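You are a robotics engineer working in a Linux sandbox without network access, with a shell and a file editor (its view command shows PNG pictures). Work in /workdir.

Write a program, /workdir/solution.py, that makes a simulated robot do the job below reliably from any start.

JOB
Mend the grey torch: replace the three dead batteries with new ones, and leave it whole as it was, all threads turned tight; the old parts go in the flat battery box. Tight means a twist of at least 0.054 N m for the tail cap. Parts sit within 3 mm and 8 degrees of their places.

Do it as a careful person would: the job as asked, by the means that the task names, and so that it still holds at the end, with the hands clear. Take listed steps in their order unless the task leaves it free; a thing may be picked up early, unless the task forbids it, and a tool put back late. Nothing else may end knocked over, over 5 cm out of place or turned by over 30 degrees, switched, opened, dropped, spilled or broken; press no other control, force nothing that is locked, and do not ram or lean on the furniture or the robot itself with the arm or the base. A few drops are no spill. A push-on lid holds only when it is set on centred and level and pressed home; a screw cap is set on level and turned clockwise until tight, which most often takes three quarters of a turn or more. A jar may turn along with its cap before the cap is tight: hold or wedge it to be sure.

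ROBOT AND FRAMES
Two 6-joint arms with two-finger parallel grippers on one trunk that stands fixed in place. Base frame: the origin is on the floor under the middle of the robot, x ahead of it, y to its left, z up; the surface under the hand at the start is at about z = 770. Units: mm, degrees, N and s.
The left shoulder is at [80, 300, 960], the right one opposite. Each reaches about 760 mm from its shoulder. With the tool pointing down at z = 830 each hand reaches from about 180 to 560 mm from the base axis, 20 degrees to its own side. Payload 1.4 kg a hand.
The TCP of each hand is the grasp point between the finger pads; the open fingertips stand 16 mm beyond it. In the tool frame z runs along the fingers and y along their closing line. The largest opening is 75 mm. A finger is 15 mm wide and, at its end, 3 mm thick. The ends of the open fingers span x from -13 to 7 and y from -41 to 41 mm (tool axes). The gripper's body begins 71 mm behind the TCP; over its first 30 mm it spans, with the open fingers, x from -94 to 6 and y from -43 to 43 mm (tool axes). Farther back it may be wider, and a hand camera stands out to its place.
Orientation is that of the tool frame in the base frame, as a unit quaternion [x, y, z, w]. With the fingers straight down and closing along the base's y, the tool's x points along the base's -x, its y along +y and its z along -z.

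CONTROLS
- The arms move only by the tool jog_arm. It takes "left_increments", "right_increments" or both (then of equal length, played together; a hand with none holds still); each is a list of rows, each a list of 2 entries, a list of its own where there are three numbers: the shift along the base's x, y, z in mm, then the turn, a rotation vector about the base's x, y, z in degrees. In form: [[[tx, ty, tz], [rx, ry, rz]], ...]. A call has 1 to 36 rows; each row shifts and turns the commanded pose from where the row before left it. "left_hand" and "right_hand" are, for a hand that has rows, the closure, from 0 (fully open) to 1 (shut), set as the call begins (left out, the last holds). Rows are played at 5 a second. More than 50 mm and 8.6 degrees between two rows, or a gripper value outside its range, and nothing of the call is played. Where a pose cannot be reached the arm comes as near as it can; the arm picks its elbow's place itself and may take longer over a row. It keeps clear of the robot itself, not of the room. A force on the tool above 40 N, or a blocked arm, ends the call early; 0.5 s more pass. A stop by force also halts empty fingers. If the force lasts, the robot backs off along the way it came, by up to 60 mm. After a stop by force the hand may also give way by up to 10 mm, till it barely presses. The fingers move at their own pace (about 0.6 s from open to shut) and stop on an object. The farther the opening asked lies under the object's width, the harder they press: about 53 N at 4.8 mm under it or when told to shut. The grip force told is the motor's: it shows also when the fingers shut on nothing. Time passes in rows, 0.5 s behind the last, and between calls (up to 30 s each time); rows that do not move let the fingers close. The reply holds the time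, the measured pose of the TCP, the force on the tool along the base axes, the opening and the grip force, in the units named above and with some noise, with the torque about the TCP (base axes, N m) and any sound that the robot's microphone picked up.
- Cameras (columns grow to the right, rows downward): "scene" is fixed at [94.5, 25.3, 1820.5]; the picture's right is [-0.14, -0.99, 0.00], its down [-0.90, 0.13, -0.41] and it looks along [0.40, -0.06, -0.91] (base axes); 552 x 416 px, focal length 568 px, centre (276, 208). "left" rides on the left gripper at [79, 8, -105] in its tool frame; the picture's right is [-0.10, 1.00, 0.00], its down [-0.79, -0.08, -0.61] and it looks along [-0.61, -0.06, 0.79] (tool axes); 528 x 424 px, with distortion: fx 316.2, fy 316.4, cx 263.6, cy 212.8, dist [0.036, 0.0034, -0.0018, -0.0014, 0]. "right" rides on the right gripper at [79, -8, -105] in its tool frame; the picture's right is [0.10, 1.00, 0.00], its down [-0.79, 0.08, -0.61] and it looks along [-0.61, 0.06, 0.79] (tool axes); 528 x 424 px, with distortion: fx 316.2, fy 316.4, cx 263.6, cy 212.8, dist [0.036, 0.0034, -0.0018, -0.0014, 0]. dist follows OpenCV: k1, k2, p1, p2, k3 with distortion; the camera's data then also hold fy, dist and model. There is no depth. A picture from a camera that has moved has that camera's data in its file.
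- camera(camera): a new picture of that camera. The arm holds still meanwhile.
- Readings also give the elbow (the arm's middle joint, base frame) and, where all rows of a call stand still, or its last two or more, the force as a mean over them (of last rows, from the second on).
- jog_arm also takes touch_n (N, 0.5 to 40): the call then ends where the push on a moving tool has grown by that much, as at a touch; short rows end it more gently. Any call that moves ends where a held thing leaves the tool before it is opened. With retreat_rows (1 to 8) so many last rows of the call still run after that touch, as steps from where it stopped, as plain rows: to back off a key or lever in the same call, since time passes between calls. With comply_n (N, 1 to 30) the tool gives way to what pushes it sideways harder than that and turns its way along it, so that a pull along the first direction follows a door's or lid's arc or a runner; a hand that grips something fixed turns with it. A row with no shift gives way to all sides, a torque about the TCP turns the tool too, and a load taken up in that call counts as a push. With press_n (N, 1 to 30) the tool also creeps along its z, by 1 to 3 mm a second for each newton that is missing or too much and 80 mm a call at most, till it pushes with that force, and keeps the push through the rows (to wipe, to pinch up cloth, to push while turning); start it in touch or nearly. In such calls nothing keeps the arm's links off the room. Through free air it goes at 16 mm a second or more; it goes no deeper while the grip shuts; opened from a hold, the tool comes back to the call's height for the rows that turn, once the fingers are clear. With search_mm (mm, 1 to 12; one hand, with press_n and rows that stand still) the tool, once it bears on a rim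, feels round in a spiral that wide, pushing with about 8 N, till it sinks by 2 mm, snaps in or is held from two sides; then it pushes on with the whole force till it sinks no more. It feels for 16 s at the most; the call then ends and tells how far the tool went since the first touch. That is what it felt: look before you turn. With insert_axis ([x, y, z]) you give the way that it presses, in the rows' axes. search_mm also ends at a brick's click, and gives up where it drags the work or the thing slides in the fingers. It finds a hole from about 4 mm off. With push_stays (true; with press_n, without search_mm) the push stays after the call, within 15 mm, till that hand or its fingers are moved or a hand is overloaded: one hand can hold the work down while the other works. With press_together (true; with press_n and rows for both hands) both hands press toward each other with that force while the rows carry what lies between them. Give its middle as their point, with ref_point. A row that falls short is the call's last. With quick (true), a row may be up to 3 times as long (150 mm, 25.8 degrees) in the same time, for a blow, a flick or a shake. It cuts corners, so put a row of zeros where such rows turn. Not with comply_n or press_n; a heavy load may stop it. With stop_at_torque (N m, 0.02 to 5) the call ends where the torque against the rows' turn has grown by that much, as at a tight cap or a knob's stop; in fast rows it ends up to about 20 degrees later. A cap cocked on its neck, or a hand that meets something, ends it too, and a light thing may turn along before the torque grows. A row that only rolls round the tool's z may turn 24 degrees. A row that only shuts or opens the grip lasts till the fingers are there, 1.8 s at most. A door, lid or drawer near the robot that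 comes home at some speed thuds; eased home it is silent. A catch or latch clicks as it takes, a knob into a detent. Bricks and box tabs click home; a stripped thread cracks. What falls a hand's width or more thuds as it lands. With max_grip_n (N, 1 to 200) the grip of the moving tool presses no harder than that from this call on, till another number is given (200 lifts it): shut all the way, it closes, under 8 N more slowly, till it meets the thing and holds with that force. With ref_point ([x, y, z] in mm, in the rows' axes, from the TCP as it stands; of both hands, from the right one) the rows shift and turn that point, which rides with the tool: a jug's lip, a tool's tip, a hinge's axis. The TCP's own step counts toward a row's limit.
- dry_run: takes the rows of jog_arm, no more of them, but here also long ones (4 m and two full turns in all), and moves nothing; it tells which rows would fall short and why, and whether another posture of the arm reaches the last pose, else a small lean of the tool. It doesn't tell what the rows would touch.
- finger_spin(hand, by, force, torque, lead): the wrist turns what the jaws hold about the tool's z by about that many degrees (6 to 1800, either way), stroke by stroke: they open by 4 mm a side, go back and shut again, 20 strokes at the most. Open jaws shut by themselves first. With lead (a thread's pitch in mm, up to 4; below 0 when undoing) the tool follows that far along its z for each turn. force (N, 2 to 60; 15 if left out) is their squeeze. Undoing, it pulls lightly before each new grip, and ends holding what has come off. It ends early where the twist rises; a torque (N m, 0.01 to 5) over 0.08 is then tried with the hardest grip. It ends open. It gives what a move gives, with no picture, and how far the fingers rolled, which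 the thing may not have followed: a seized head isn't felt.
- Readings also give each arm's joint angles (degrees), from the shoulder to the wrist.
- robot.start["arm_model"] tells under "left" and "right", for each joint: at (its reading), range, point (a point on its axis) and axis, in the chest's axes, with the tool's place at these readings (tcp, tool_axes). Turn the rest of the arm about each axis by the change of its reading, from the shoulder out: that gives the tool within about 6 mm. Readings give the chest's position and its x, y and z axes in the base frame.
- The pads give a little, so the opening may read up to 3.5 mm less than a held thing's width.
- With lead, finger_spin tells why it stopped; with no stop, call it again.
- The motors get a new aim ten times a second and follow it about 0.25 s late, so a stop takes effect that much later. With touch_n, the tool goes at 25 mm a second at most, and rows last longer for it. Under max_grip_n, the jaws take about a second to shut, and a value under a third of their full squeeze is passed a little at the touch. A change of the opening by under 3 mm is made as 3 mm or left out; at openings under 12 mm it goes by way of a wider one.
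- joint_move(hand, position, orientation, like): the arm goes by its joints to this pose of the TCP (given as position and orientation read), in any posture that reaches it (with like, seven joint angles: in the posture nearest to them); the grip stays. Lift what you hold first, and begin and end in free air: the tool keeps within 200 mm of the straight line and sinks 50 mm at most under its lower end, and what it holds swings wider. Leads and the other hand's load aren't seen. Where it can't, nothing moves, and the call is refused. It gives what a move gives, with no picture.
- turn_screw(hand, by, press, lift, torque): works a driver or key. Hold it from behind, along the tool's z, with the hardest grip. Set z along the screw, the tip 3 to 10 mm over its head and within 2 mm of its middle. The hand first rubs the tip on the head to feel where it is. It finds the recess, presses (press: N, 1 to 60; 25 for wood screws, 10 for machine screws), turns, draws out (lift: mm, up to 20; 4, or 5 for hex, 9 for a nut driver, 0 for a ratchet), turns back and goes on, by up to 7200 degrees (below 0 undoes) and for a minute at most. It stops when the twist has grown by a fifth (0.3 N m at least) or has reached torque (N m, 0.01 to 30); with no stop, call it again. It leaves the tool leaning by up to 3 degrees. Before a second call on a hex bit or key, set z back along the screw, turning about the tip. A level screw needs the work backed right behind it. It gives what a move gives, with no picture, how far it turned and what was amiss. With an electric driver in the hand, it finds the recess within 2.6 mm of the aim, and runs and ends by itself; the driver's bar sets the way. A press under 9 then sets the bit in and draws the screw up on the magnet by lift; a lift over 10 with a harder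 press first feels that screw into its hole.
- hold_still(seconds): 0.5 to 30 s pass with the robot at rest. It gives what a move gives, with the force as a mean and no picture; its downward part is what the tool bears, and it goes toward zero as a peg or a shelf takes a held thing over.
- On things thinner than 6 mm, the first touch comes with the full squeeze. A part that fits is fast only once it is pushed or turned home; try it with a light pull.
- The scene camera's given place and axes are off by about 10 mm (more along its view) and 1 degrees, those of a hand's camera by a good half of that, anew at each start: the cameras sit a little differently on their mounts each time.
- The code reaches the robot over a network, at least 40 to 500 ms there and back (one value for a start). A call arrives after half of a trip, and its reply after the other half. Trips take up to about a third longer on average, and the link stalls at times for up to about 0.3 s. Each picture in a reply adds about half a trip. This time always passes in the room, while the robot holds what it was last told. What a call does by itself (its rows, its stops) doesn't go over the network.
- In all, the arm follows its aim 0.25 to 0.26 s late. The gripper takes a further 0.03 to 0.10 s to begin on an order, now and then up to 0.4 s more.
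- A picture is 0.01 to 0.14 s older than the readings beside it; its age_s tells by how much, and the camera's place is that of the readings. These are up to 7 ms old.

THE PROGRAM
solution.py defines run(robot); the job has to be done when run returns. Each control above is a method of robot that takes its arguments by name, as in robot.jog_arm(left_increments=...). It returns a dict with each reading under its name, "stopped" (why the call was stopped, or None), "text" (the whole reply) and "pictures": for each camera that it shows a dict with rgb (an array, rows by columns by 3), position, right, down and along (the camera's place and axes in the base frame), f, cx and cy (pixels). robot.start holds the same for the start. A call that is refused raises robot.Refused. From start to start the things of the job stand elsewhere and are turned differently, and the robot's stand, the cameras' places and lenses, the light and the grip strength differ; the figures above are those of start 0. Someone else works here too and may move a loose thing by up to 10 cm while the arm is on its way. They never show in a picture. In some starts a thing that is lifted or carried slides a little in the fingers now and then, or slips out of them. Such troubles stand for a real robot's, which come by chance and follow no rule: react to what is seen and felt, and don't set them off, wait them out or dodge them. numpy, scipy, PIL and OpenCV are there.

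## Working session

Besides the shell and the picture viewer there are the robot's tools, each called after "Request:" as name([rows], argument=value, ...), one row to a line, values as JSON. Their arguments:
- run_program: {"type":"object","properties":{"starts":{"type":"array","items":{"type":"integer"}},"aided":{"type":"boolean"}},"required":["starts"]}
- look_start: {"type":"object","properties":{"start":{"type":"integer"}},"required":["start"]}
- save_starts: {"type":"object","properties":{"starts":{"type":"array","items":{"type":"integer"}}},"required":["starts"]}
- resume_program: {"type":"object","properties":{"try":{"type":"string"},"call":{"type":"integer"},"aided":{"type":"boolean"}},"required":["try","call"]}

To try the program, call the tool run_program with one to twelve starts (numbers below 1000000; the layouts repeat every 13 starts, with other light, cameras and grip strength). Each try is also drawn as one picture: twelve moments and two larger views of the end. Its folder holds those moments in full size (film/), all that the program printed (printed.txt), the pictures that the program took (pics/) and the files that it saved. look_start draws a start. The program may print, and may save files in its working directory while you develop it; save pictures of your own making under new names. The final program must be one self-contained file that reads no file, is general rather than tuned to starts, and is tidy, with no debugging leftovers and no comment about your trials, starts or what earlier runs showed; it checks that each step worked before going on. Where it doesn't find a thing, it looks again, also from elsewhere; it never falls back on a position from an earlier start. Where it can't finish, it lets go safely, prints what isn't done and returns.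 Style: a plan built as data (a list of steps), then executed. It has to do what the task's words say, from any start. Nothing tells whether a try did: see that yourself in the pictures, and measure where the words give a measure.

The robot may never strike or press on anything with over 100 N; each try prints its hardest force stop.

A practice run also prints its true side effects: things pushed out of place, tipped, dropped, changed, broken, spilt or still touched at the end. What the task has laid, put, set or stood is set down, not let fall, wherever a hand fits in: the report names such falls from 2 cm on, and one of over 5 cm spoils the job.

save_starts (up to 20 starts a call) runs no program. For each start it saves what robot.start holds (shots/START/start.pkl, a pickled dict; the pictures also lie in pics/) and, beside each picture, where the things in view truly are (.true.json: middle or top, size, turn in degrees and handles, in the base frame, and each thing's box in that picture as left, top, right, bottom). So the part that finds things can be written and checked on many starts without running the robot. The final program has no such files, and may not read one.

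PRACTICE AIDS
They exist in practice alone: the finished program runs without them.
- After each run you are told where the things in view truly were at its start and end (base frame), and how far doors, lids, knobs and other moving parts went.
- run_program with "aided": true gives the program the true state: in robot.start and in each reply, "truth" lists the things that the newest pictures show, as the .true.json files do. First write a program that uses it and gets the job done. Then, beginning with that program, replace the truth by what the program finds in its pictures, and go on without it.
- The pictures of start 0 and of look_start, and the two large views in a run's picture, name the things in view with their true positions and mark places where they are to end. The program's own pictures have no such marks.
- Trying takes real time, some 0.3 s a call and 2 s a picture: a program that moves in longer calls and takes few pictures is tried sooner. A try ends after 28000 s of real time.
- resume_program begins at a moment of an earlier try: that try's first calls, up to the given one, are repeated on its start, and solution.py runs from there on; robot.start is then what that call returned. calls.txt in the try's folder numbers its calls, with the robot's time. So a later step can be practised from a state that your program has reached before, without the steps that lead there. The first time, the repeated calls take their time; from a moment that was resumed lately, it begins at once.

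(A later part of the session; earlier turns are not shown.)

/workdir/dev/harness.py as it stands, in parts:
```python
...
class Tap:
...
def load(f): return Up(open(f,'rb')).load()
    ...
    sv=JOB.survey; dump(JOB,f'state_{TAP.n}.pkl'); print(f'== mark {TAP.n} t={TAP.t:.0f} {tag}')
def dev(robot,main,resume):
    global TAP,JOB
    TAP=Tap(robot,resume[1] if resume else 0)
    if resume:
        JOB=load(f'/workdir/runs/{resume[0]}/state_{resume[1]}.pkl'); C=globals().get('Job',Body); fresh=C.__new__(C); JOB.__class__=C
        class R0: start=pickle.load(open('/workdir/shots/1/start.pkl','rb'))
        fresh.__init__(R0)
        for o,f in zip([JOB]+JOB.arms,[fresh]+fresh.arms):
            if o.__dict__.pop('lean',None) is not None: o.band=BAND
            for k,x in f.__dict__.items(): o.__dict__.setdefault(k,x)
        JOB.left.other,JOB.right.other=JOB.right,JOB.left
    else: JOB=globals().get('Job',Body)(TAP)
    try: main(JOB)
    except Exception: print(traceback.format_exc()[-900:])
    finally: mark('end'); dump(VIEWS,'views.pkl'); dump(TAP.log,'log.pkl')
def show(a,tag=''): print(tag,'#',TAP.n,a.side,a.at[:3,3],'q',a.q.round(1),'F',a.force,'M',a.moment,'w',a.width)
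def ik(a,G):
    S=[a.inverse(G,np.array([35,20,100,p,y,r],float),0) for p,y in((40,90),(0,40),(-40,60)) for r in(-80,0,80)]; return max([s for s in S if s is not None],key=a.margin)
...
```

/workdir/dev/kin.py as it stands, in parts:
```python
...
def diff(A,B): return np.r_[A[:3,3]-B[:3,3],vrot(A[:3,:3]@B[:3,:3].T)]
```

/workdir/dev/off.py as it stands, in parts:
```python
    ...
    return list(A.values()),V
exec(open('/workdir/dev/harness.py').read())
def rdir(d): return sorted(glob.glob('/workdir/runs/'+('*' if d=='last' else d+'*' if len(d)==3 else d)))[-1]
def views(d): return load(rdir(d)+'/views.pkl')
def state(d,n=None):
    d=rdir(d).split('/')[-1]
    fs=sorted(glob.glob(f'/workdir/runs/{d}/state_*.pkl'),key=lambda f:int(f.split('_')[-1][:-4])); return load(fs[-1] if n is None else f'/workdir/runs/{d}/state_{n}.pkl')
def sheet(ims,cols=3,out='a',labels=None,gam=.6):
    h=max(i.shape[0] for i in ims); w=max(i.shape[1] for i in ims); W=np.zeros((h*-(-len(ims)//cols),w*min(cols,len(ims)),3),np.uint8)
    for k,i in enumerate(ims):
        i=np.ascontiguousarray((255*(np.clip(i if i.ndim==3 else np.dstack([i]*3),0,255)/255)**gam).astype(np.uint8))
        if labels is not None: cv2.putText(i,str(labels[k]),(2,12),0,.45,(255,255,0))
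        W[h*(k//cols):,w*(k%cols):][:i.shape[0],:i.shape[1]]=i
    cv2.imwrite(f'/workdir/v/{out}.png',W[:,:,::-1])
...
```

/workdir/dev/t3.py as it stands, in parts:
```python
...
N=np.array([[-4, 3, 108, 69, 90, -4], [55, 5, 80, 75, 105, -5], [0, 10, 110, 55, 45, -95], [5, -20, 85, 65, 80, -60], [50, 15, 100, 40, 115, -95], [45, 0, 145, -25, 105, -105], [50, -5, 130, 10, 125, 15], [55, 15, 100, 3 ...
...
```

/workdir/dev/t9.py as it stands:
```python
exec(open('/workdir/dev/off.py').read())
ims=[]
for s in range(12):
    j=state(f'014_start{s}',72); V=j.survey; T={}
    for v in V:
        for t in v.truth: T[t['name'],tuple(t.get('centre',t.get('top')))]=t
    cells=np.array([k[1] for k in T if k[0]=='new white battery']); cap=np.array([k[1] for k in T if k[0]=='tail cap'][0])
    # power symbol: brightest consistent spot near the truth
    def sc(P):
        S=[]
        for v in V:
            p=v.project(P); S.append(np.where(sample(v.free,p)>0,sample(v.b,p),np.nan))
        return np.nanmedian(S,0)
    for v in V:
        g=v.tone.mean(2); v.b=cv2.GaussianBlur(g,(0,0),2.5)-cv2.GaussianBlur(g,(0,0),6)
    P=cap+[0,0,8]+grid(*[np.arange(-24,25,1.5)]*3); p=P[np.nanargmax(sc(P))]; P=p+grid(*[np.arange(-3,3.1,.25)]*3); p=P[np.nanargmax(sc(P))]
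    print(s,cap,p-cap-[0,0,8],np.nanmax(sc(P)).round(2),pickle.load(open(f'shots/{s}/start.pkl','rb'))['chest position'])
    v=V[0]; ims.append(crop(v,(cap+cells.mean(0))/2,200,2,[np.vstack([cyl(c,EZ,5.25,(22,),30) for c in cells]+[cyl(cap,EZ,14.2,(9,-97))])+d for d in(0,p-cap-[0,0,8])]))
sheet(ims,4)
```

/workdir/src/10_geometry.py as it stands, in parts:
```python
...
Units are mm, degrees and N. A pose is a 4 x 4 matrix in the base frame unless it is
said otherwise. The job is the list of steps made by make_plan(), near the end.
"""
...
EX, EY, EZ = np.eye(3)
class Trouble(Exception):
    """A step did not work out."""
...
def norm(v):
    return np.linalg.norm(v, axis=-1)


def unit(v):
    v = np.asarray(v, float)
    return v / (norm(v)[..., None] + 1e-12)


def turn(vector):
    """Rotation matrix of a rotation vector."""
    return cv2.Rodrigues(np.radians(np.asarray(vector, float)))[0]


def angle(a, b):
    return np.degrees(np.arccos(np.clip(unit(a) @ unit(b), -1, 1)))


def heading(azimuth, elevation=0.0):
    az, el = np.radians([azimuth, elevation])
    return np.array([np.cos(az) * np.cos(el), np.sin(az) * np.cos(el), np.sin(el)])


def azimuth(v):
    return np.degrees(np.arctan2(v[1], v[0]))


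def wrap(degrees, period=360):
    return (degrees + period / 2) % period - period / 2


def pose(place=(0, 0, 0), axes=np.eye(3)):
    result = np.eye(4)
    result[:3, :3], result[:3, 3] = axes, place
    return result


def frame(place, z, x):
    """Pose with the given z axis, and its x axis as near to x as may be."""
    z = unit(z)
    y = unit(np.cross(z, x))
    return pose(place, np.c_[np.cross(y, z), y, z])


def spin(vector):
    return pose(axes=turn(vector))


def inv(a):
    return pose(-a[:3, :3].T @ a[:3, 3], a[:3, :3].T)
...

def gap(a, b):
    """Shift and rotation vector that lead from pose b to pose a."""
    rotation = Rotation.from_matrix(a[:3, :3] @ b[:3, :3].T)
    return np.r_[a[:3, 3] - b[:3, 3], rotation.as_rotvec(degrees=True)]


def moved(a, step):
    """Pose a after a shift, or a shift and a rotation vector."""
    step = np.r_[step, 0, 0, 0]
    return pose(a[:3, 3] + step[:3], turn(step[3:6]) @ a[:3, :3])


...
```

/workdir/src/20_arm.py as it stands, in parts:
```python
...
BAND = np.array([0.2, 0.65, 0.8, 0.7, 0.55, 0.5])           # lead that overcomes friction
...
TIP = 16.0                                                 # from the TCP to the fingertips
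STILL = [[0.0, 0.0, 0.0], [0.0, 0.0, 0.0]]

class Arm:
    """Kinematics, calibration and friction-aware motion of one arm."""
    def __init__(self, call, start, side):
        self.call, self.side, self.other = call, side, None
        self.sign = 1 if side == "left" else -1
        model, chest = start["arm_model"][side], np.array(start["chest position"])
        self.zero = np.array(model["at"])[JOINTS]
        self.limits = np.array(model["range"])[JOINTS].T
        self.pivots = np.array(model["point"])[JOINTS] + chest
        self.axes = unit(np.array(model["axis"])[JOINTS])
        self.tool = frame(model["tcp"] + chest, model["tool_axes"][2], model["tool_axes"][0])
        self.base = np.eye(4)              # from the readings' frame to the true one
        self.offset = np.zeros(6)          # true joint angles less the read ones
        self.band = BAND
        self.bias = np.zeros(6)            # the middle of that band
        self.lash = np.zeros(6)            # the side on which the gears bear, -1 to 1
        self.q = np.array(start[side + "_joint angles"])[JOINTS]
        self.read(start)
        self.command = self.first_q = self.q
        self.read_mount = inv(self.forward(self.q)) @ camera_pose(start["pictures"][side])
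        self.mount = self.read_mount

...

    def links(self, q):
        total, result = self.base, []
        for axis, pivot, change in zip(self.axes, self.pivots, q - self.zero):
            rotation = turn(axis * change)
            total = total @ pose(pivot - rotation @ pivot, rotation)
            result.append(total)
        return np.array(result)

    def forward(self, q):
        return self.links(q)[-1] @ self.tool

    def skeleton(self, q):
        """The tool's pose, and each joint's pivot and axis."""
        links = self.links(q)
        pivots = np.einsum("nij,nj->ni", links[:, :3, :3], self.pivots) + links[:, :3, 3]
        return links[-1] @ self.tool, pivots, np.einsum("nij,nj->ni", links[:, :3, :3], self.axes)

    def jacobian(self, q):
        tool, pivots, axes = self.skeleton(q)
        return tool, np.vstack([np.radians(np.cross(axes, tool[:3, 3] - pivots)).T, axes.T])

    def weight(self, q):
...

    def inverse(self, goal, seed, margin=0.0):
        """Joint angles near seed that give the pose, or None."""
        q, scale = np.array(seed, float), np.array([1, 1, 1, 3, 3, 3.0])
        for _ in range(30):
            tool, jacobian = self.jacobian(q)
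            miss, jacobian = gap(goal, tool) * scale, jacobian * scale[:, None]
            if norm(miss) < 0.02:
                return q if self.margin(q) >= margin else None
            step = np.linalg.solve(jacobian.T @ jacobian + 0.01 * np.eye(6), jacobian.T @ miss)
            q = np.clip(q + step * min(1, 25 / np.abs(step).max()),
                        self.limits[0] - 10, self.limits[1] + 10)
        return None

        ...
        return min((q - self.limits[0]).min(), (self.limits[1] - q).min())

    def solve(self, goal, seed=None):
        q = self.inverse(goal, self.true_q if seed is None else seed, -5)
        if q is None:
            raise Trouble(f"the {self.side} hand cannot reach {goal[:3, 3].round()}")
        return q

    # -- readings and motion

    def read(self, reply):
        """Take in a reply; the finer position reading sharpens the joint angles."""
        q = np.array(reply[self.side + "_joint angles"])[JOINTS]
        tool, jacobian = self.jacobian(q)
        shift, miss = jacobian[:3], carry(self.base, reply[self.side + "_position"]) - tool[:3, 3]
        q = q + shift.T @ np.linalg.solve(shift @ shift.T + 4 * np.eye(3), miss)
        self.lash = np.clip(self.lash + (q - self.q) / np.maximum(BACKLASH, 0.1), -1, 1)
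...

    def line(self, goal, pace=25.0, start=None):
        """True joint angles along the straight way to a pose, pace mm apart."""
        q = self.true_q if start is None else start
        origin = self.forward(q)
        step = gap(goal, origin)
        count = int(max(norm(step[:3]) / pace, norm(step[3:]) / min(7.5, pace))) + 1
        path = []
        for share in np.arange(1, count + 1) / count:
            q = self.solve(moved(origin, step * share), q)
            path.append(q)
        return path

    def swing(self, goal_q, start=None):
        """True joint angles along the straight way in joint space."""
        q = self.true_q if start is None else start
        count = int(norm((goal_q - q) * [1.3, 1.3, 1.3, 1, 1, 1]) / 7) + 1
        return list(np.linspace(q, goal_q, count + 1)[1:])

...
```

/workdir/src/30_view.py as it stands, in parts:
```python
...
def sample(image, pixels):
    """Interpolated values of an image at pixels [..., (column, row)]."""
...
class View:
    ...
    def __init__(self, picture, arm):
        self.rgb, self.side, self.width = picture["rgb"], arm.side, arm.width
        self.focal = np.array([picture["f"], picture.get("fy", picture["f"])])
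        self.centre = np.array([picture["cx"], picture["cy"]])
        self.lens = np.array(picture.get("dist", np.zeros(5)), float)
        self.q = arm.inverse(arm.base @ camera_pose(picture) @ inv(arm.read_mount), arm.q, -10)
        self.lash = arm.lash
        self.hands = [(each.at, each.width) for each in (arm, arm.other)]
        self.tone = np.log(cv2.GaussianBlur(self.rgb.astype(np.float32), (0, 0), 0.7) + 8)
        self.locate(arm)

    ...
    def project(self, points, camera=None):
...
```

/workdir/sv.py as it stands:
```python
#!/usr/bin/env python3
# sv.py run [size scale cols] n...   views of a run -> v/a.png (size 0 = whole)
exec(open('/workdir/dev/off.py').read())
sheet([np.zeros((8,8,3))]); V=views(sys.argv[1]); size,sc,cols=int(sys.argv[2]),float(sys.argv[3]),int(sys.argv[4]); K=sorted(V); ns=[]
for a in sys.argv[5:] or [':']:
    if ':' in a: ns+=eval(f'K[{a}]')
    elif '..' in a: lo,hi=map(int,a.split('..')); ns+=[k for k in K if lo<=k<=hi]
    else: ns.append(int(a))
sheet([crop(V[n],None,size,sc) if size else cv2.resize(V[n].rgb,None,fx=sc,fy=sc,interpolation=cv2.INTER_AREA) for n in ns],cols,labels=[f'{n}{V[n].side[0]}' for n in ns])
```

Request:
resume_program(try="023_start1", call=305, aided=true)

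```text
start 1: the program ran to its end; ended at 547 s after 137 calls; force stops 0; side effects: torch/cap on the floor; torch carrier is still touched; tc dead is still touched; picture: runs/024_start1/film.png
truly, at the start (base frame, mm): torch middle [342.0, 147.0, 822.0], turned -41.0 degrees; new white battery middle [408.0, 299.0, 798.0], turned 150.0 degrees; new white battery middle [409.0, 254.0, 798.0], turned 150.0 degrees; new white battery middle [410.0, 209.0, 798.0], turned 150.0 degrees; tail cap middle [342.0, 147.0, 867.0], turned -41.0 degrees; lower case middle [415.0, -355.0, 796.0], turned -90.0 degrees; battery stand middle [427.0, 254.0, 781.0], turned -89.0 degrees; assembly board middle [355.0, -355.0, 779.0], turned -90.0 degrees; dynamo middle [415.0, -220.0, 791.0], turned -90.0 degrees; upper case middle [305.0, -355.0, 792.0], turned -90.0 degrees; middle gear middle [310.0, -220.0, 786.0], turned -90.0 degrees; untested alkaline battery middle [539.0, -317.0, 779.0], turned 157.0 degrees; test battery box middle [542.0, -330.0, 791.0], turned -95.0 degrees; small gear middle [415.0, -155.0, 788.0], turned -90.0 degrees; untested alkaline battery middle [550.0, -295.0, 779.0], turned -3.0 degrees; untested alkaline battery middle [542.0, -356.0, 779.0], turned 17.0 degrees
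truly, at the end (base frame, mm): battery carrier middle [297.0, -72.0, 856.0], turned -61.0 degrees; torch middle [428.0, -27.0, 786.0], turned -69.0 degrees; new white battery middle [408.0, 299.0, 798.0], turned 150.0 degrees; new white battery middle [409.0, 254.0, 798.0], turned 150.0 degrees; new white battery middle [410.0, 209.0, 798.0], turned 150.0 degrees; dead battery middle [301.0, -76.0, 860.0], turned 29.0 degrees; dead battery middle [270.0, -36.0, 929.0], turned -149.0 degrees; dead battery middle [299.0, -72.0, 849.0], turned 29.0 degrees; grey torch carrier first contact spring middle [281.0, -89.0, 860.0], slid to 1.2 (shut 0.0, open 3.0); grey torch carrier second contact spring middle [312.0, -57.0, 859.0], slid to -0.0 (shut 0.0, open 3.0); storage cell middle [325.0, -103.0, 789.0], turned -90.0 degrees; drive gear middle [310.0, -155.0, 792.0], turned -90.0 degrees; storage cell middle [405.0, -103.0, 789.0], turned -90.0 degrees; middle gear middle [310.0, -220.0, 786.0], turned -90.0 degrees; grey torch zoom head middle [462.0, -14.0, 786.0], slid to 0.3 (shut 0.0, open 14.0); upper case middle [305.0, -355.0, 792.0], turned -90.0 degrees
truly, parts that move: grey torch carrier first contact spring slides from 0 (shut) to 3 (open) mm: 1.2 at the start, 1.2 to 1.2 on the way, 1.2 at the end; grey torch carrier second contact spring slides from 0 (shut) to 3 (open) mm: 1.2 at the start, -0 to 1.6 on the way, -0 at the end; grey torch zoom head slides from 0 (shut) to 14 (open) mm: 0.3 at the start, 0.3 to 0.3 on the way, 0.3 at the end
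.16  1.71 -2.8  -0.25  0.15  0.02] [  1.37   1.02 -11.4 ] 9.2
    T grey torch carrier second contact spring [307.0, -32.0, 906.0] yaw None tilt None  0.0
  f=0 [-2.27 -0.05 -4.12 -0.42  0.18  0.32] [ 1.03  0.53 -3.41] 9.2
  f=-4 [ -1.92  -4.03 -10.59  -2.27   0.73   0.39] [ 0.89  0.47 -0.46] 9.2
  f=-6 [ -1.17 -13.24 -22.03  -5.87   1.73   0.47] [0.42 1.04 0.73] 9.2
  f=-6 [ -0.55 -24.14 -32.99  -9.23   2.92   0.38] [1.02 0.55 0.67] 9.2
  f=-6 [  0.53 -35.76 -43.19 -12.69   4.23   0.13] [0.94 0.96 0.89] 9.2
  f=0 [  0.12 -35.58 -42.95 -12.62   4.19   0.2 ] [ 0.87  0.36 -1.27] 9.2
try (0.5, 0) [  0.63  -0.14 -12.64  -0.37   0.81  -0.39] [-0.21  0.5  -1.05] 9.2
  near [-0.23  1.13 -5.34 -0.25  0.04 -0.34] [-0.08  2.04 -4.66] 9.2
  f=3 [-0.32  1.47 -4.79 -0.26  0.05 -0.37] [ 0.24  1.12 -3.88] 9.2
  f=6 [-0.36  2.12 -3.8  -0.18  0.04 -0.41] [ 0.83  1.58 -6.83] 9.2
  f=9 [-0.54  3.14 -1.98  0.15 -0.09 -0.42] [ 0.44  0.28 -8.74] 9.2
  f=12 [-0.28  3.85 -0.45  0.36 -0.1  -0.5 ] [  0.77   1.03 -11.09] 9.2
    T grey torch carrier second contact spring [308.0, -31.0, 907.0] yaw None tilt None  1.5
  f=0 [-0.79  2.34 -1.83  0.19  0.09 -0.2 ] [-0.16  1.07 -3.26] 9.2
  f=-4 [-0.07 -1.64 -8.73 -1.95  0.84 -0.42] [0.52 0.75 0.29] 9.2
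  f=-6 [  1.31 -10.92 -21.2   -5.34   2.28  -0.37] [0.55 1.52 0.22] 9.2
  f=-6 [  1.46 -21.   -32.51  -8.8    3.18  -0.42] [0.84 1.1  1.33] 9.2
  f=-6 [  1.95 -32.15 -43.27 -12.62   4.29  -0.6 ] [1.21 1.51 0.62] 9.2
  f=0 [  2.14 -31.75 -43.1  -12.61   4.27  -0.65] [ 1.56  0.3  -0.65] 9.2
try (-1, 1.5) [ -1.88   1.2  -13.25  -0.57  -0.2    0.35] [ 0.72  1.12 -0.59] 9.2
  near [-0.07 -1.93 -5.97 -0.17  0.19  0.54] [-0.14  0.55 -3.35] 9.2
  f=3 [ 0.1  -1.86 -5.49 -0.18  0.25  0.54] [ 0.86  0.75 -3.67] 9.2
  f=6 [ 0.05 -1.17 -4.14  0.05  0.22  0.54] [ 2.58  1.55 -6.47] 9.2
  f=9 [-0.16 -0.82 -2.82  0.21  0.18  0.57] [ 1.67  1.53 -8.44] 9.2
  f=12 [-0.02 -0.21 -0.94  0.52 -0.09  0.67] [  1.3    1.43 -11.5 ] 9.2
    T grey torch carrier second contact spring [307.0, -31.0, 905.0] yaw None tilt None  1.6
  f=0 [-0.41 -1.61 -2.02  0.39  0.23  0.86] [-0.86  0.24 -2.23] 9.2
  f=-4 [-0.18 -6.12 -9.37 -1.63  0.63  1.27] [0.26 1.07 0.83] 9.2
  f=-6 [  0.82 -16.21 -23.69  -5.39   1.77   1.42] [0.82 0.62 1.46] 9.2
  f=-6 [  1.11 -27.99 -35.53  -9.02   3.01   1.4 ] [0.6  0.85 1.41] 9.2
  f=-6 [  3.2  -39.2  -46.58 -12.62   4.32   1.5 ] [-0.47  1.15  2.19] 9.2
  f=0 [  2.46 -39.26 -46.23 -12.56   4.18   1.61] [ 1.37  0.82 -1.  ] 9.2
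== mark 442 t=547 end
```

```bash
cd /workdir && head -22 runs/024_start1/printed.txt && ./sv.py 024 150 2 4
```

```text
try (-1, 0) [ -1.62   0.1  -12.69  -1.06   0.38   0.32] [ 1.08  1.07 -0.31] 9.2
  near [-2.62 -1.73 -8.95 -1.87  0.51  0.38] [-0.33 -0.07 -5.52] 9.2
  f=3 [-2.59 -1.81 -8.84 -1.83  0.53  0.41] [ 1.47  1.05 -4.7 ] 9.2
  f=6 [-2.38 -1.3  -8.43 -1.8   0.2   0.47] [ 1.29  0.99 -6.59] 9.2
  f=9 [-2.69  0.32 -5.46 -0.82 -0.47  0.5 ] [ 2.58  0.99 -8.39] 9.2
  f=12 [-1.29  1.53 -2.29  0.43 -1.39  0.62] [  0.63  -0.4  -11.47] 9.5
    T grey torch carrier second contact spring [307.0, -34.0, 908.0] yaw None tilt None  0.1
  f=0 [-1.15 -0.43 -3.79  0.27 -1.15  0.87] [ 0.78  1.05 -2.47] 9.5
  f=-4 [-0.99 -4.11 -9.97 -1.33 -0.84  1.13] [1.61 1.27 0.32] 9.5
  f=-6 [  0.82 -12.14 -21.79  -4.37   0.37   1.14] [0.67 0.03 0.72] 9.5
  f=-6 [  1.61 -21.31 -32.99  -7.89   1.24   1.29] [0.36 1.01 1.73] 9.5
  f=-6 [  2.44 -31.94 -43.39 -11.14   2.39   1.34] [0.92 1.09 0.8 ] 9.5
  f=0 [  2.63 -31.78 -43.18 -11.11   2.35   1.4 ] [ 1.17  0.88 -1.19] 9.5
try (-2.5, 0) [ -2.12   0.1  -13.56  -0.22   0.46   0.83] [-0.68  0.9  -0.2 ] 9.2
  near [-2.53 -0.33 -6.06 -0.46  0.37  0.09] [-0.19  1.58 -3.91] 9.2
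  f=3 [-2.47  0.09 -5.26 -0.5   0.41  0.08] [ 0.95  1.39 -4.49] 9.2
  f=6 [-2.43  0.68 -4.54 -0.36  0.34  0.04] [ 1.48  0.25 -6.56] 9.2
  f=9 [-2.51  0.92 -3.71 -0.32  0.38  0.04] [ 1.29  0.57 -9.51] 9.2
  f=12 [-2.16  1.71 -2.8  -0.25  0.15  0.02] [  1.37   1.02 -11.4 ] 9.2
    T grey torch carrier second contact spring [307.0, -32.0, 906.0] yaw None tilt None  0.0
  f=0 [-2.27 -0.05 -4.12 -0.42  0.18  0.32] [ 1.03  0.53 -3.41] 9.2
  f=-4 [ -1.92  -4.03 -10.59  -2.27   0.73   0.39] [ 0.89  0.47 -0.46] 9.2
```

View /workdir/v/a.png

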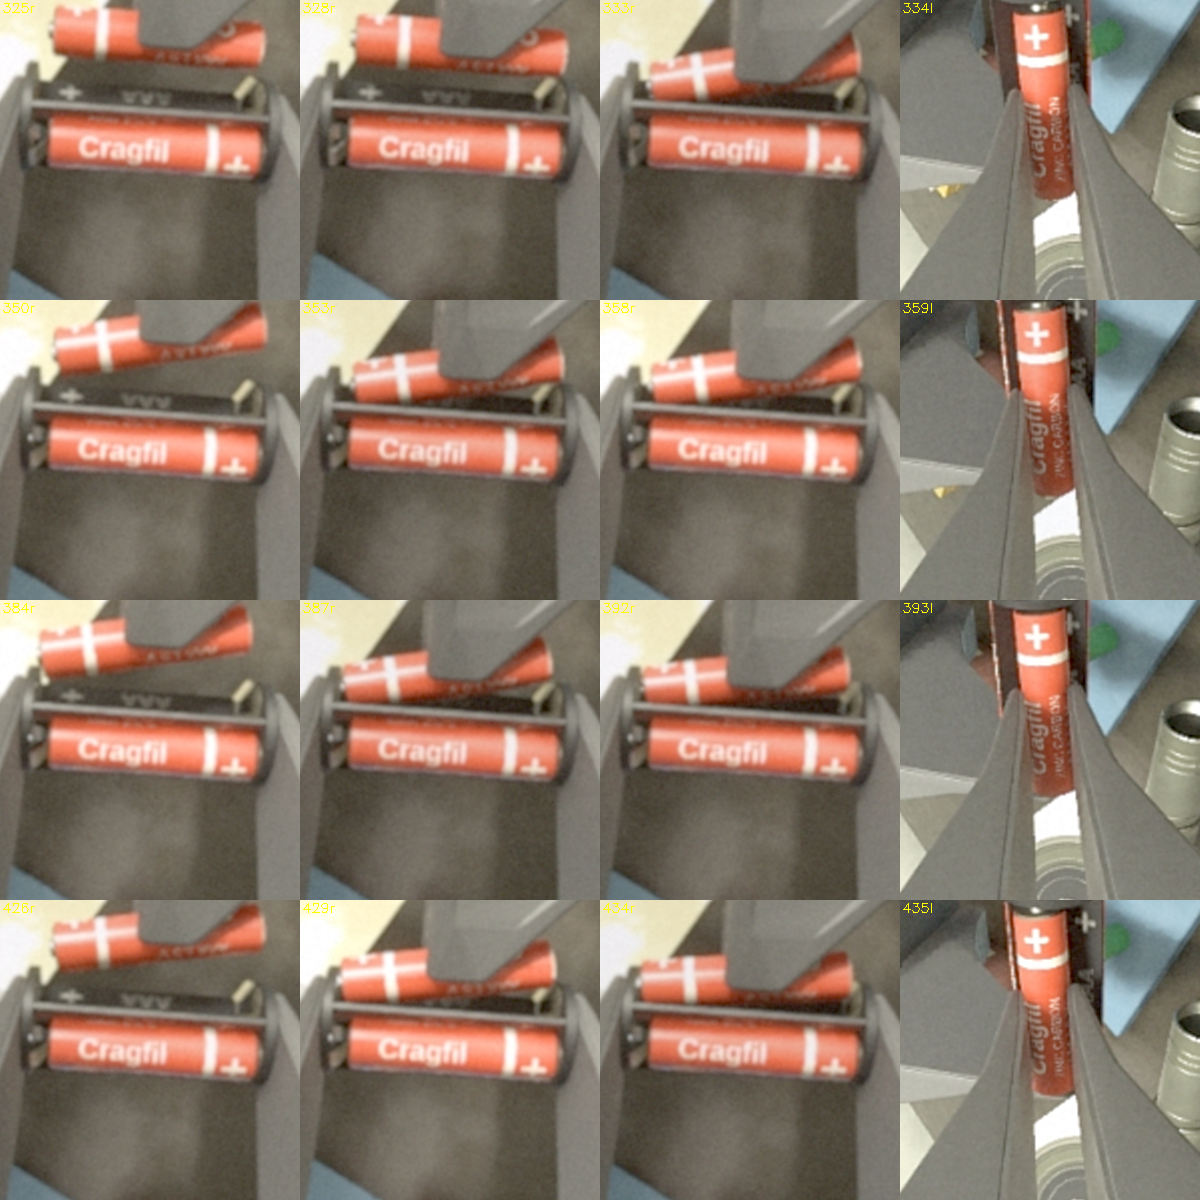

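```bash
cd /workdir
python3 -c "
import pickle,numpy as np
np.set_printoptions(precision=3,suppress=True)
for s in (1,3):
  m=pickle.load(open(f'shots/{s}/start.pkl','rb'))['arm_model']
  for k,v in m['left'].items(): print(k,np.array(v).tolist())
"
cat > dev/t15.py <<'E'
exec(open('/workdir/dev/off.py').read())
for s in (1,3):
  st=pickle.load(open(f'/workdir/shots/{s}/start.pkl','rb'))
  for side in('left','right')[:3-s//2-1]:
    a=Arm(None,st,side); t,p,x=a.skeleton(np.zeros(6)); print(t[:3]); print(np.c_[p,x])
E
python3 dev/t15.py
```

```text
at [0.38, 26.77, 0.0, 93.56, 59.53, 90.7, -0.59]
range [[-148.0, 173.0], [-88.0, 118.0], [0.0, 0.0], [2.0, 175.0], [-88.0, 88.0], [2.0, 178.0], [-118.0, 118.0]]
point [[60.0, 300.0, -40.9], [80.0, 299.8, 0.0], [80.0, 299.8, 0.0], [198.9, 299.0, 235.7], [440.7, 297.4, 163.8], [480.3, 297.2, 89.9], [440.9, 297.9, 54.5]]
axis [[0.0, 0.0, -1.0], [0.0067, 1.0, 0.0], [0.0, 0.0, 0.0], [0.0067, 1.0, 0.0], [0.0067, 1.0, 0.0], [1.0, -0.0067, 0.0024], [-0.0025, -0.0121, 0.9999]]
slides [False, False, False, False, False, False, False]
tcp [397.2, 300.2, -76.6]
tool_axes [[-0.9999, 0.017, -0.0023], [0.017, 0.9998, 0.0122], [0.0025, 0.0121, -0.9999]]
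at [0.37, 26.8, 0.0, 93.53, 59.42, 89.2, -0.59]
range [[-148.0, 173.0], [-88.0, 118.0], [0.0, 0.0], [2.0, 175.0], [-88.0, 88.0], [2.0, 178.0], [-118.0, 118.0]]
point [[60.0, 300.0, -40.9], [80.0, 299.8, 0.0], [80.0, 299.8, 0.0], [199.0, 299.1, 235.7], [440.8, 297.5, 163.7], [480.6, 297.3, 89.9], [441.2, 297.0, 54.4]]
axis [[0.0, 0.0, -1.0], [0.0065, 1.0, 0.0], [0.0, 0.0, 0.0], [0.0065, 1.0, 0.0], [0.0065, 1.0, 0.0], [1.0, -0.0065, 0.0043], [-0.0042, 0.0139, 0.9999]]
slides [False, False, False, False, False, False, False]
tcp [397.8, 295.9, -76.8]
tool_axes [[-0.9999, 0.0168, -0.0045], [0.0169, 0.9998, -0.0139], [0.0042, -0.0139, -0.9999]]
[[   1.      0.     -0.     64.14]
 [  -0.     -0.     -1.    133.8 ]
 [  -0.      1.     -0.   1542.86]]
[[  60.1   300.1   919.      0.      0.     -1.  ]
 [  80.1   300.03  959.9     0.      1.     -0.  ]
 [  80.1   300.03 1223.89    0.      1.     -0.  ]
 [  20.05  300.05 1468.91    0.      1.      0.  ]
 [ -19.37  300.12 1542.91   -1.      0.      0.  ]
 [  20.12  264.81 1542.91    0.      1.      0.  ]]
[[   1.     -0.      0.     64.18]
 [  -0.     -0.      1.   -133.57]
 [  -0.     -1.     -0.   1542.8 ]]
[[  60.1  -299.9   919.      0.      0.      1.  ]
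 [  80.1  -299.92  959.9    -0.      1.     -0.  ]
 [  80.13 -299.84 1223.94   -0.      1.     -0.  ]
 [  20.19 -299.88 1468.93   -0.      1.      0.  ]
 [ -19.25 -299.92 1542.86    1.      0.     -0.  ]
 [  20.18 -264.55 1542.85    0.      1.     -0.  ]]
[[   1.      0.     -0.     63.91]
 [  -0.      0.     -1.    133.68]
 [  -0.      1.      0.   1543.11]]
[[  59.9   300.    919.2     0.      0.     -1.  ]
 [  79.9   299.93  960.1     0.      1.      0.  ]
 [  79.85  300.   1224.14    0.      1.     -0.  ]
 [  19.89  299.98 1469.21    0.      1.     -0.  ]
 [ -19.59  300.04 1543.18   -1.      0.      0.  ]
 [  19.96  264.7  1543.11    0.      1.     -0.  ]]
```

```bash
cd /workdir && python3 - <<'E'
import re
s=open('src/20_arm.py').read()
a=s.index("    def links(self, q):"); b=s.index("    def jacobian(self, q):")
s=s[:a]+'''    def links(self, q):
        """How each link has moved from the model's pose; q may hold many postures."""
        change = np.radians(np.asarray(q) - self.zero)[..., None, None]
        links = (np.eye(4) + np.sin(change) * self.twists
                 + (1 - np.cos(change)) * (self.twists @ self.twists))
        total = self.base
        for joint in range(6):
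            total = links[..., joint, :, :] = total @ links[..., joint, :, :]
        return links

    def forward(self, q):
        return self.links(q)[..., 5, :, :] @ self.tool

    def skeleton(self, q):
        """The tool's pose, and each joint's pivot and axis."""
        links = self.links(q)
        pivots, axes = (np.einsum("...nij,nj->...ni", links[..., :3, :3], vectors)
                        for vectors in (self.pivots, self.axes))
        return links[..., 5, :, :] @ self.tool, pivots + links[..., :3, 3], axes

'''+s[b:]
a=s.index("    def inverse(self, goal"); b=s.index("    # -- readings and motion")
s=s[:a]+'''    def rough_inverse(self, goal):
        """Closed form for a yaw joint, three pitch joints and two wrist axes that meet.
        Places in the arm's plane are complex numbers: height + i * radius."""
        tool, pivots, _ = self.skeleton(np.zeros(6))
        tool, goal = inv(self.base) @ tool, inv(self.base) @ goal
        pivots = np.vstack([carry(inv(self.base), pivots[:4]), carry(tool, WRIST_CENTRE)])
        shoulder, upper, fore, last = np.diff(pivots[:, 2] + 1j * pivots[:, 0])
        x, y, z = np.moveaxis(carry(goal, WRIST_CENTRE) - pivots[0], -1, 0)
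        yaw = np.arctan2(y, x)
        r = turn(np.degrees(-yaw)[..., None] * EZ) @ goal[..., :3, :3] @ tool[:3, :3].T
        pitch = np.arctan2(-self.sign * r[..., 0, 1], -self.sign * r[..., 2, 1])
        roll = np.arctan2(-self.sign * r[..., 1, 0], self.sign * r[..., 1, 2])
        span = z + 1j * np.hypot(x, y) - shoulder - last * np.exp(1j * pitch)
        bend = (abs(span) ** 2 - abs(upper) ** 2 - abs(fore) ** 2) / abs(2 * upper * fore)
        elbow = np.where(abs(bend) < 1, np.arccos(np.clip(bend, -1, 1)), 1 - bend)
        elbow = elbow - np.angle(fore / upper)
        lift = np.angle(span / (upper + fore * np.exp(1j * elbow)))
        return wrap(np.degrees(np.stack([-self.sign * yaw, lift, elbow, pitch - lift - elbow,
                                         np.arccos(np.clip(r[..., 1, 1], -1, 1)), roll], -1)))

    def inverse(self, goal):
        """The joint angles that give a pose, or each of many."""
        q = self.rough_inverse(goal)
        return q + np.clip(q - self.rough_inverse(self.forward(q)), -1, 1)

    def margin(self, q):
        """How far the nearest joint is from its end, or the elbow from being stretched."""
        read = q - self.offset
        return np.minimum(np.minimum(read - self.limits[0], self.limits[1] - read).min(-1),
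                          q[..., 2] - 25)

    def solve(self, goal):
        q = self.inverse(goal)
        if np.min(self.margin(q)) < -3:
            raise Trouble(f"the {self.side} hand cannot reach that far")
        return q

'''+s[b:]
s=s.replace('''        self.tool = frame(model["tcp"]''','''        self.twists = np.zeros((6, 4, 4))
        self.twists[:, :3, :3] = np.cross(np.eye(3), self.axes[:, None])
        self.twists[:, :3, 3] = np.cross(self.pivots, self.axes)
        self.tool = frame(model["tcp"]''')
s=s.replace('''STILL = [[''','''WRIST_CENTRE = np.array([-44.0, 0, -166.2])                 # in the tool frame
STILL = [[''')
a=s.index("    def line(self, goal"); b=s.index("    def swing(")
s=s[:a]+'''    def line(self, goal, pace=25.0):
        """True joint angles along the straight way to a pose, pace mm apart."""
        step = gap(goal, self.at)
        count = int(max(norm(step[:3]) / pace, norm(step[3:]) / min(7.5, pace))) + 1
        shares = np.arange(1, count + 1) / count
        return list(self.solve(np.array([moved(self.at, step * share) for share in shares])))

'''+s[b:]
open('src/20_arm.py','w').write(s)
s=open('src/30_view.py').read()
s=s.replace("@ inv(arm.read_mount), arm.q, -10)","@ inv(arm.read_mount))"); open('src/30_view.py','w').write(s)
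s=open('src/10_geometry.py').read()
a=s.index("def turn(vector)"); b=s.index("def gap(a, b)")
s=s[:a]+'''def turn(vector):
    """Rotation matrix of a rotation vector."""
    vector = np.asarray(vector, float)
    return Rotation.from_rotvec(vector.reshape(-1, 3), True).as_matrix().reshape(*vector.shape, 3)


def angle(a, b):
    return np.degrees(np.arccos(np.clip((unit(a) * unit(b)).sum(-1), -1, 1)))


def heading(azimuth, elevation=0.0):
    az, el = np.radians(np.broadcast_arrays(azimuth, elevation))
    return np.stack([np.cos(az) * np.cos(el), np.sin(az) * np.cos(el), np.sin(el)], -1)


def azimuth(v):
    return np.degrees(np.arctan2(v[..., 1], v[..., 0]))


def wrap(degrees, period=360):
    return (degrees + period / 2) % period - period / 2


def pose(place=(0, 0, 0), axes=np.eye(3)):
    many = np.broadcast_shapes(np.shape(place)[:-1], np.shape(axes)[:-2])
    result = np.tile(np.eye(4), many + (1, 1))
    result[..., :3, :3], result[..., :3, 3] = axes, place
    return result


def frame(place, z, x):
    """Pose with the given z axis, and its x axis as near to x as may be."""
    z, y = np.broadcast_arrays(unit(z), unit(np.cross(z, x)))
    return pose(place, np.stack([np.cross(y, z), y, z], -1))


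def spin(vector):
    return pose(axes=turn(vector))


def inv(a):
    return np.linalg.inv(a)


def carry(a, points):
    """Points given in the frame a, expressed in the frame that a is given in."""
    if a.ndim == 2:
        return np.asarray(points, float) @ a[:3, :3].T + a[:3, 3]
    if np.ndim(points) == 1:
        return a[..., :3, :3] @ points + a[..., :3, 3]
    return points @ a[..., :3, :3].swapaxes(-1, -2) + a[..., None, :3, 3]


def back(a, distance):
    """A pose drawn back along its own z."""
    return a @ pose(-distance * EZ)


'''+s[b:]
s=s.replace("said otherwise. The job","said otherwise; most helpers also take stacks of them. The job")
open('src/10_geometry.py','w').write(s)
s=open('dev/harness.py').read()
s=s[:s.index("def ik(a,G)")]
open('dev/harness.py','w').write(s)
E
cat > dev/t15.py <<'E'
exec(open('/workdir/dev/off.py').read())
j=state('014_start1',72); rng=np.random.default_rng(0)
for a in j.arms:
    q=rng.uniform(a.limits[0]+[0,60,30,0,5,0],a.limits[1]-[0,30,0,0,5,0],(1000,6)); t=time.time(); G=a.forward(q); r=a.inverse(G); print(time.time()-t,np.percentile(np.abs(r-q).max(1),[50,80,90,95]),np.percentile(norm(a.forward(r)[:,:3,3]-G[:,:3,3]),[50,80,90]))
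    t=time.time(); [a.at for _ in range(100)]; print((time.time()-t)*10,'ms')
ims=[]
for s in (0,1,2,3,4,5,6,7,9,10,11):
    j=state(f'014_start{s}',72); P=np.dstack(np.broadcast_arrays(np.arange(760,120,-2.)[:,None],np.arange(400,-460,-2.)[None],768.))
    S=[]
    for v in j.survey:
        px=v.project(P); S.append(np.where(sample(v.free,px)[...,None]>0,sample(v.rgb,px),np.nan).astype(np.float32))
    im=np.nan_to_num(np.nanmedian(S,0)).astype(np.uint8).copy()
    for y in(300,-300): cv2.circle(im,((400-y)//2,350),235,(0,90,0))
    for x in (200,300,400,500): cv2.line(im,(195,(760-x)//2),(205,(760-x)//2),(255,0,255))
    ims.append(im)
sheet(ims,4,labels=(0,1,2,3,4,5,6,7,9,10,11))
E
python3 - <<'E'
s=open('/workdir/dev/off.py').read()
s=s.replace("return load(fs[-1] if n is None else f'/workdir/runs/{d}/state_{n}.pkl')","return refresh(load(fs[-1] if n is None else f'/workdir/runs/{d}/state_{n}.pkl'))")
open('/workdir/dev/off.py','w').write(s)
s=open('/workdir/dev/harness.py').read()
a=s.index("def dev(robot"); b=s.index("    else: JOB=globals()")
s=s[:a]+'''def refresh(J):
    C=globals().get('Job',Body); fresh=C.__new__(C); J.__class__=C
    class R0: start=pickle.load(open('/workdir/shots/1/start.pkl','rb'))
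    fresh.__init__(R0)
    for o,f in zip([J]+J.arms,[fresh]+fresh.arms):
        if o.__dict__.pop('lean',None) is not None: o.band=BAND
        for k,x in f.__dict__.items(): o.__dict__.setdefault(k,x)
    J.left.other,J.right.other=J.right,J.left; return J
def dev(robot,main,resume):
    global TAP,JOB
    TAP=Tap(robot,resume[1] if resume else 0)
    if resume: JOB=refresh(load(f'/workdir/runs/{resume[0]}/state_{resume[1]}.pkl'))
'''+s[b:]
open('/workdir/dev/harness.py','w').write(s)
E
python3 dev/t15.py 2>&1 | grep -v -i warn
```

```text
  im=np.nan_to_num(np.nanmedian(S,0)).astype(np.uint8).copy()
0.009241580963134766 [0. 0. 0. 0.] [0. 0. 0.]
0.2521038055419922 ms
0.004515886306762695 [0. 0. 0. 0.] [0. 0. 0.]
0.24433135986328125 ms
```

View /workdir/v/a.png

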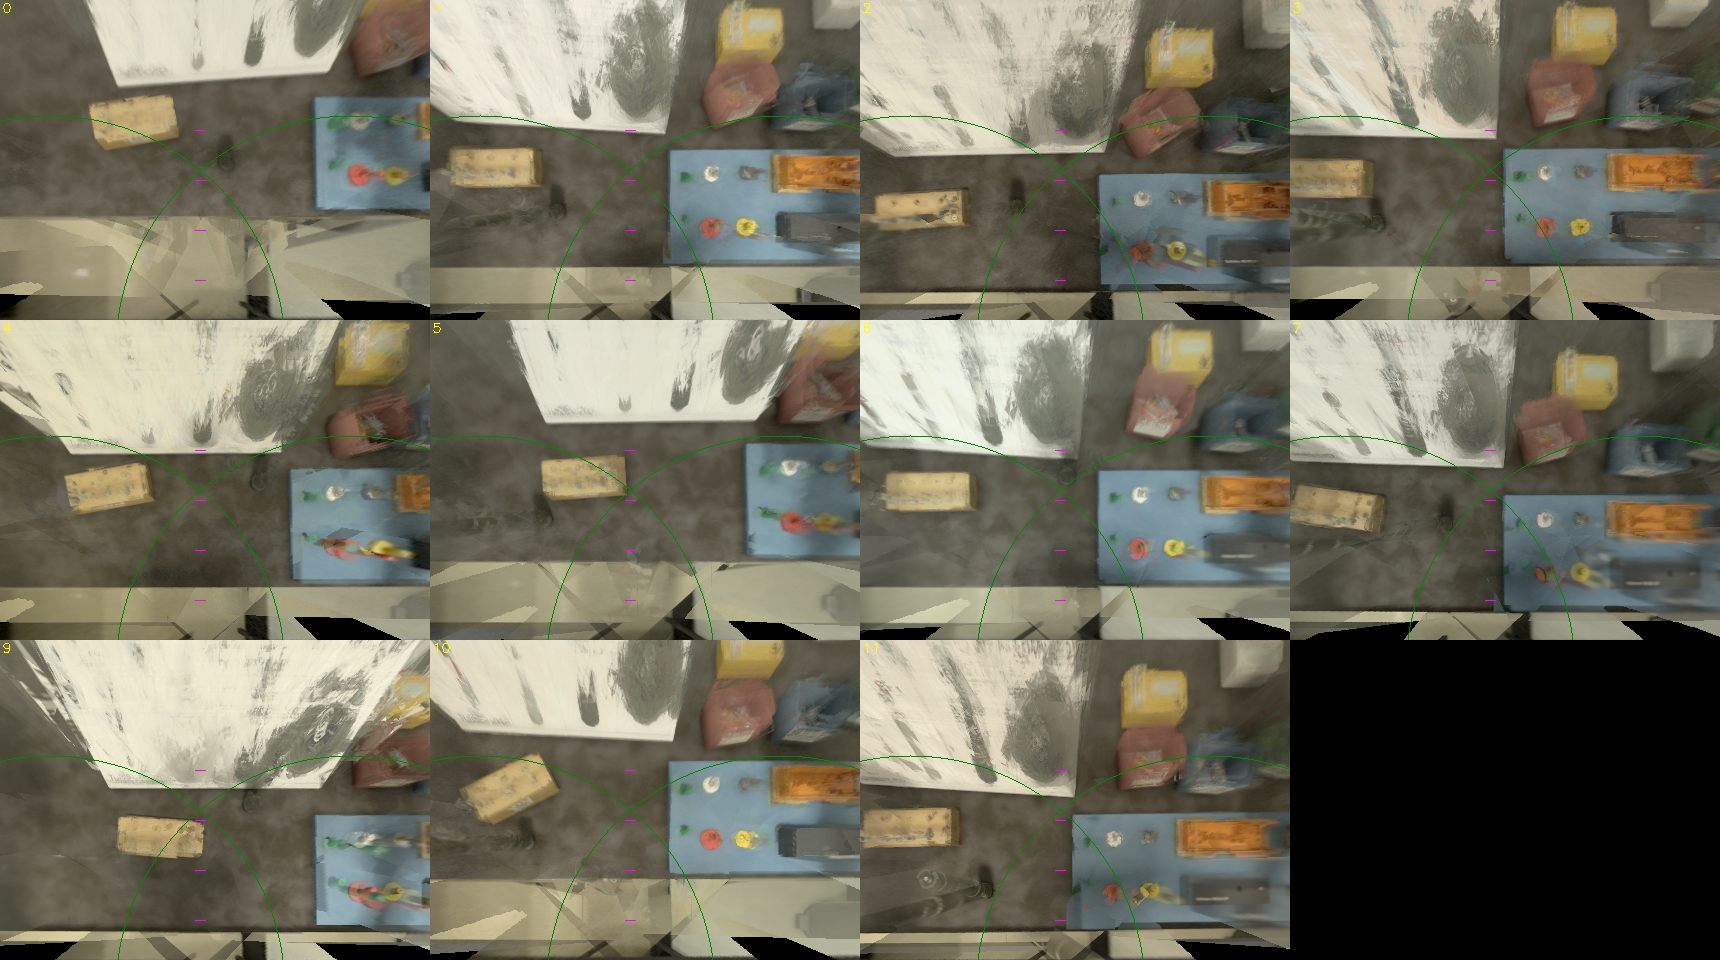

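```bash
cd /workdir
grep -n "def \|DoG\|Gauss" dev/t10.py dev/t9.py | head; sed -n 1,25p dev/t10.py | cut -c1-260; cat > dev/t15.py <<'E'
exec(open('/workdir/dev/off.py').read())
V=views('023'); 
for d in ('017_start1','018_start1'):
    W=views(d); print(d,[(n,v.side[0]) for n,v in W.items()])
for s in (0,1,2,3,4,5,6,7,9,10,11):
    j=state(f'014_start{s}',72); p=j.spots; z=p[(abs(p[:,2]-768)<7)&(p[:,0]<520)&(p[:,0]>200)&(abs(p[:,1]-100)<300),2]; print(s,len(p),len(z),np.percentile(z,[25,50,75]) if len(z) else '')
E
python3 dev/t15.py
```

```text
dev/t10.py:2:def fit(j,st,sig):
dev/t10.py:10:    def solve(m,g):
dev/t10.py:17:def symbol(V,cap):
dev/t10.py:18:    for v in V: g=v.tone.mean(2); v.b=cv2.GaussianBlur(g,(0,0),2.5)-cv2.GaussianBlur(g,(0,0),6)
dev/t10.py:19:    def sc(P): return np.nanmedian([np.where(sample(v.free,p)>0,sample(v.b,p),np.nan) for v in V for p in [v.project(P)]],0)
dev/t9.py:9:    def sc(P):
dev/t9.py:15:        g=v.tone.mean(2); v.b=cv2.GaussianBlur(g,(0,0),2.5)-cv2.GaussianBlur(g,(0,0),6)
exec(open('/workdir/dev/off.py').read())
def fit(j,st,sig):
    arms,views=j.arms,j.survey; bundle,count=Bundle(views),len(views); own=[int(v.side=='right') for v in views]
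    P=np.diag(np.r_[[1.2,.8,1,3,3,3,1e3,1e3,1e3]*2,[.4,.4,.4,.07,.07,.07]*count]**-2.); H=[]
    for k,a in enumerate(arms):
        h=np.c_[a.jacobian(np.array(st[a.side+'_joint angles'])[JOINTS])[1][:3],np.eye(3)]; P[9*k:9*k+9,9*k:9*k+9]+=h.T@h/sig**2; H.append(h)
    state=np.r_[arms[0].offset,0,0,0,arms[1].offset,np.zeros(3+6*count)]; chain=np.hstack([np.zeros((6*count,18)),np.eye(6*count)])
    for k,(v,o) in enumerate(zip(views,own)):
        _,pv,ax=arms[o].skeleton(v.q); chain[6*k:6*k+6,9*o:9*o+9]=np.c_[np.vstack([np.radians(np.cross(ax,v.camera[:3,3]-pv)).T,ax.T]),np.eye(6,3)]
    def solve(m,g):
        global C
        C=chain.T@m@chain+P; s=np.linalg.solve(C,chain.T@g-P@state); state[:]+=s; return chain@s
    for blur in (10,5,3,2,1,.7,.5,.5,.5,.5,.5,.5):
        cams=np.array([moved(v.camera,s) for v,s in zip(views,state[18:].reshape(-1,6))]); bundle.improve(cams,blur,lambda m,g:0*g); e=bundle.improve(cams,blur,solve)
        for v,o in zip(views,own): arms[o].offset=state[9*o:9*o+6].copy(); v.locate(arms[o]); v.camera=moved(v.camera,state[9*o+6:9*o+9])
    sl=state[18:].reshape(-1,6); return state[:18].reshape(2,9),H,sl[:,:3].std(),sl[:,3:].std()
def symbol(V,cap):
    for v in V: g=v.tone.mean(2); v.b=cv2.GaussianBlur(g,(0,0),2.5)-cv2.GaussianBlur(g,(0,0),6)
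    def sc(P): return np.nanmedian([np.where(sample(v.free,p)>0,sample(v.b,p),np.nan) for v in V for p in [v.project(P)]],0)
    P=cap+grid(*[np.arange(-24,25,2)]*3); p=P[np.nanargmax(sc(P))]; P=p+grid(*[np.arange(-3,3.1,.25)]*3); return P[np.nanargmax(sc(P))]-cap
if __name__=='__main__':
  for s in (0,1,3,6,9,11):
    j=state(f'014_start{s}',72); st=pickle.load(open(f'shots/{s}/start.pkl','rb')); X,H,a,b=fit(j,st,20)
    cap=[t['centre'] for v in j.survey for t in v.truth if t['name']=='tail cap'][0]+8*EZ
    print(s,round(a,2),round(b,3),symbol(j.survey,cap)); [print('  ',x,h@x) for x,h in zip(X,H)]
017_start1 []
018_start1 [(204, 'r'), (222, 'l'), (238, 'l'), (240, 'l'), (242, 'l')]
0 658 6 [770.62 772.   774.01]
1 515 6 [770.26 772.3  772.5 ]
2 495 4 [772.12 773.14 773.38]
3 462 4 [772.38 772.59 772.79]
4 617 5 [771.48 771.86 771.86]
5 680 1 [764.75 764.75 764.75]
6 628 8 [765.36 771.62 771.88]
7 387 1 [772.35 772.35 772.35]
9 569 2 [766.33 769.2  772.07]
10 506 4 [769.73 770.43 771.57]
11 442 3 [771.17 771.22 772.94]
```

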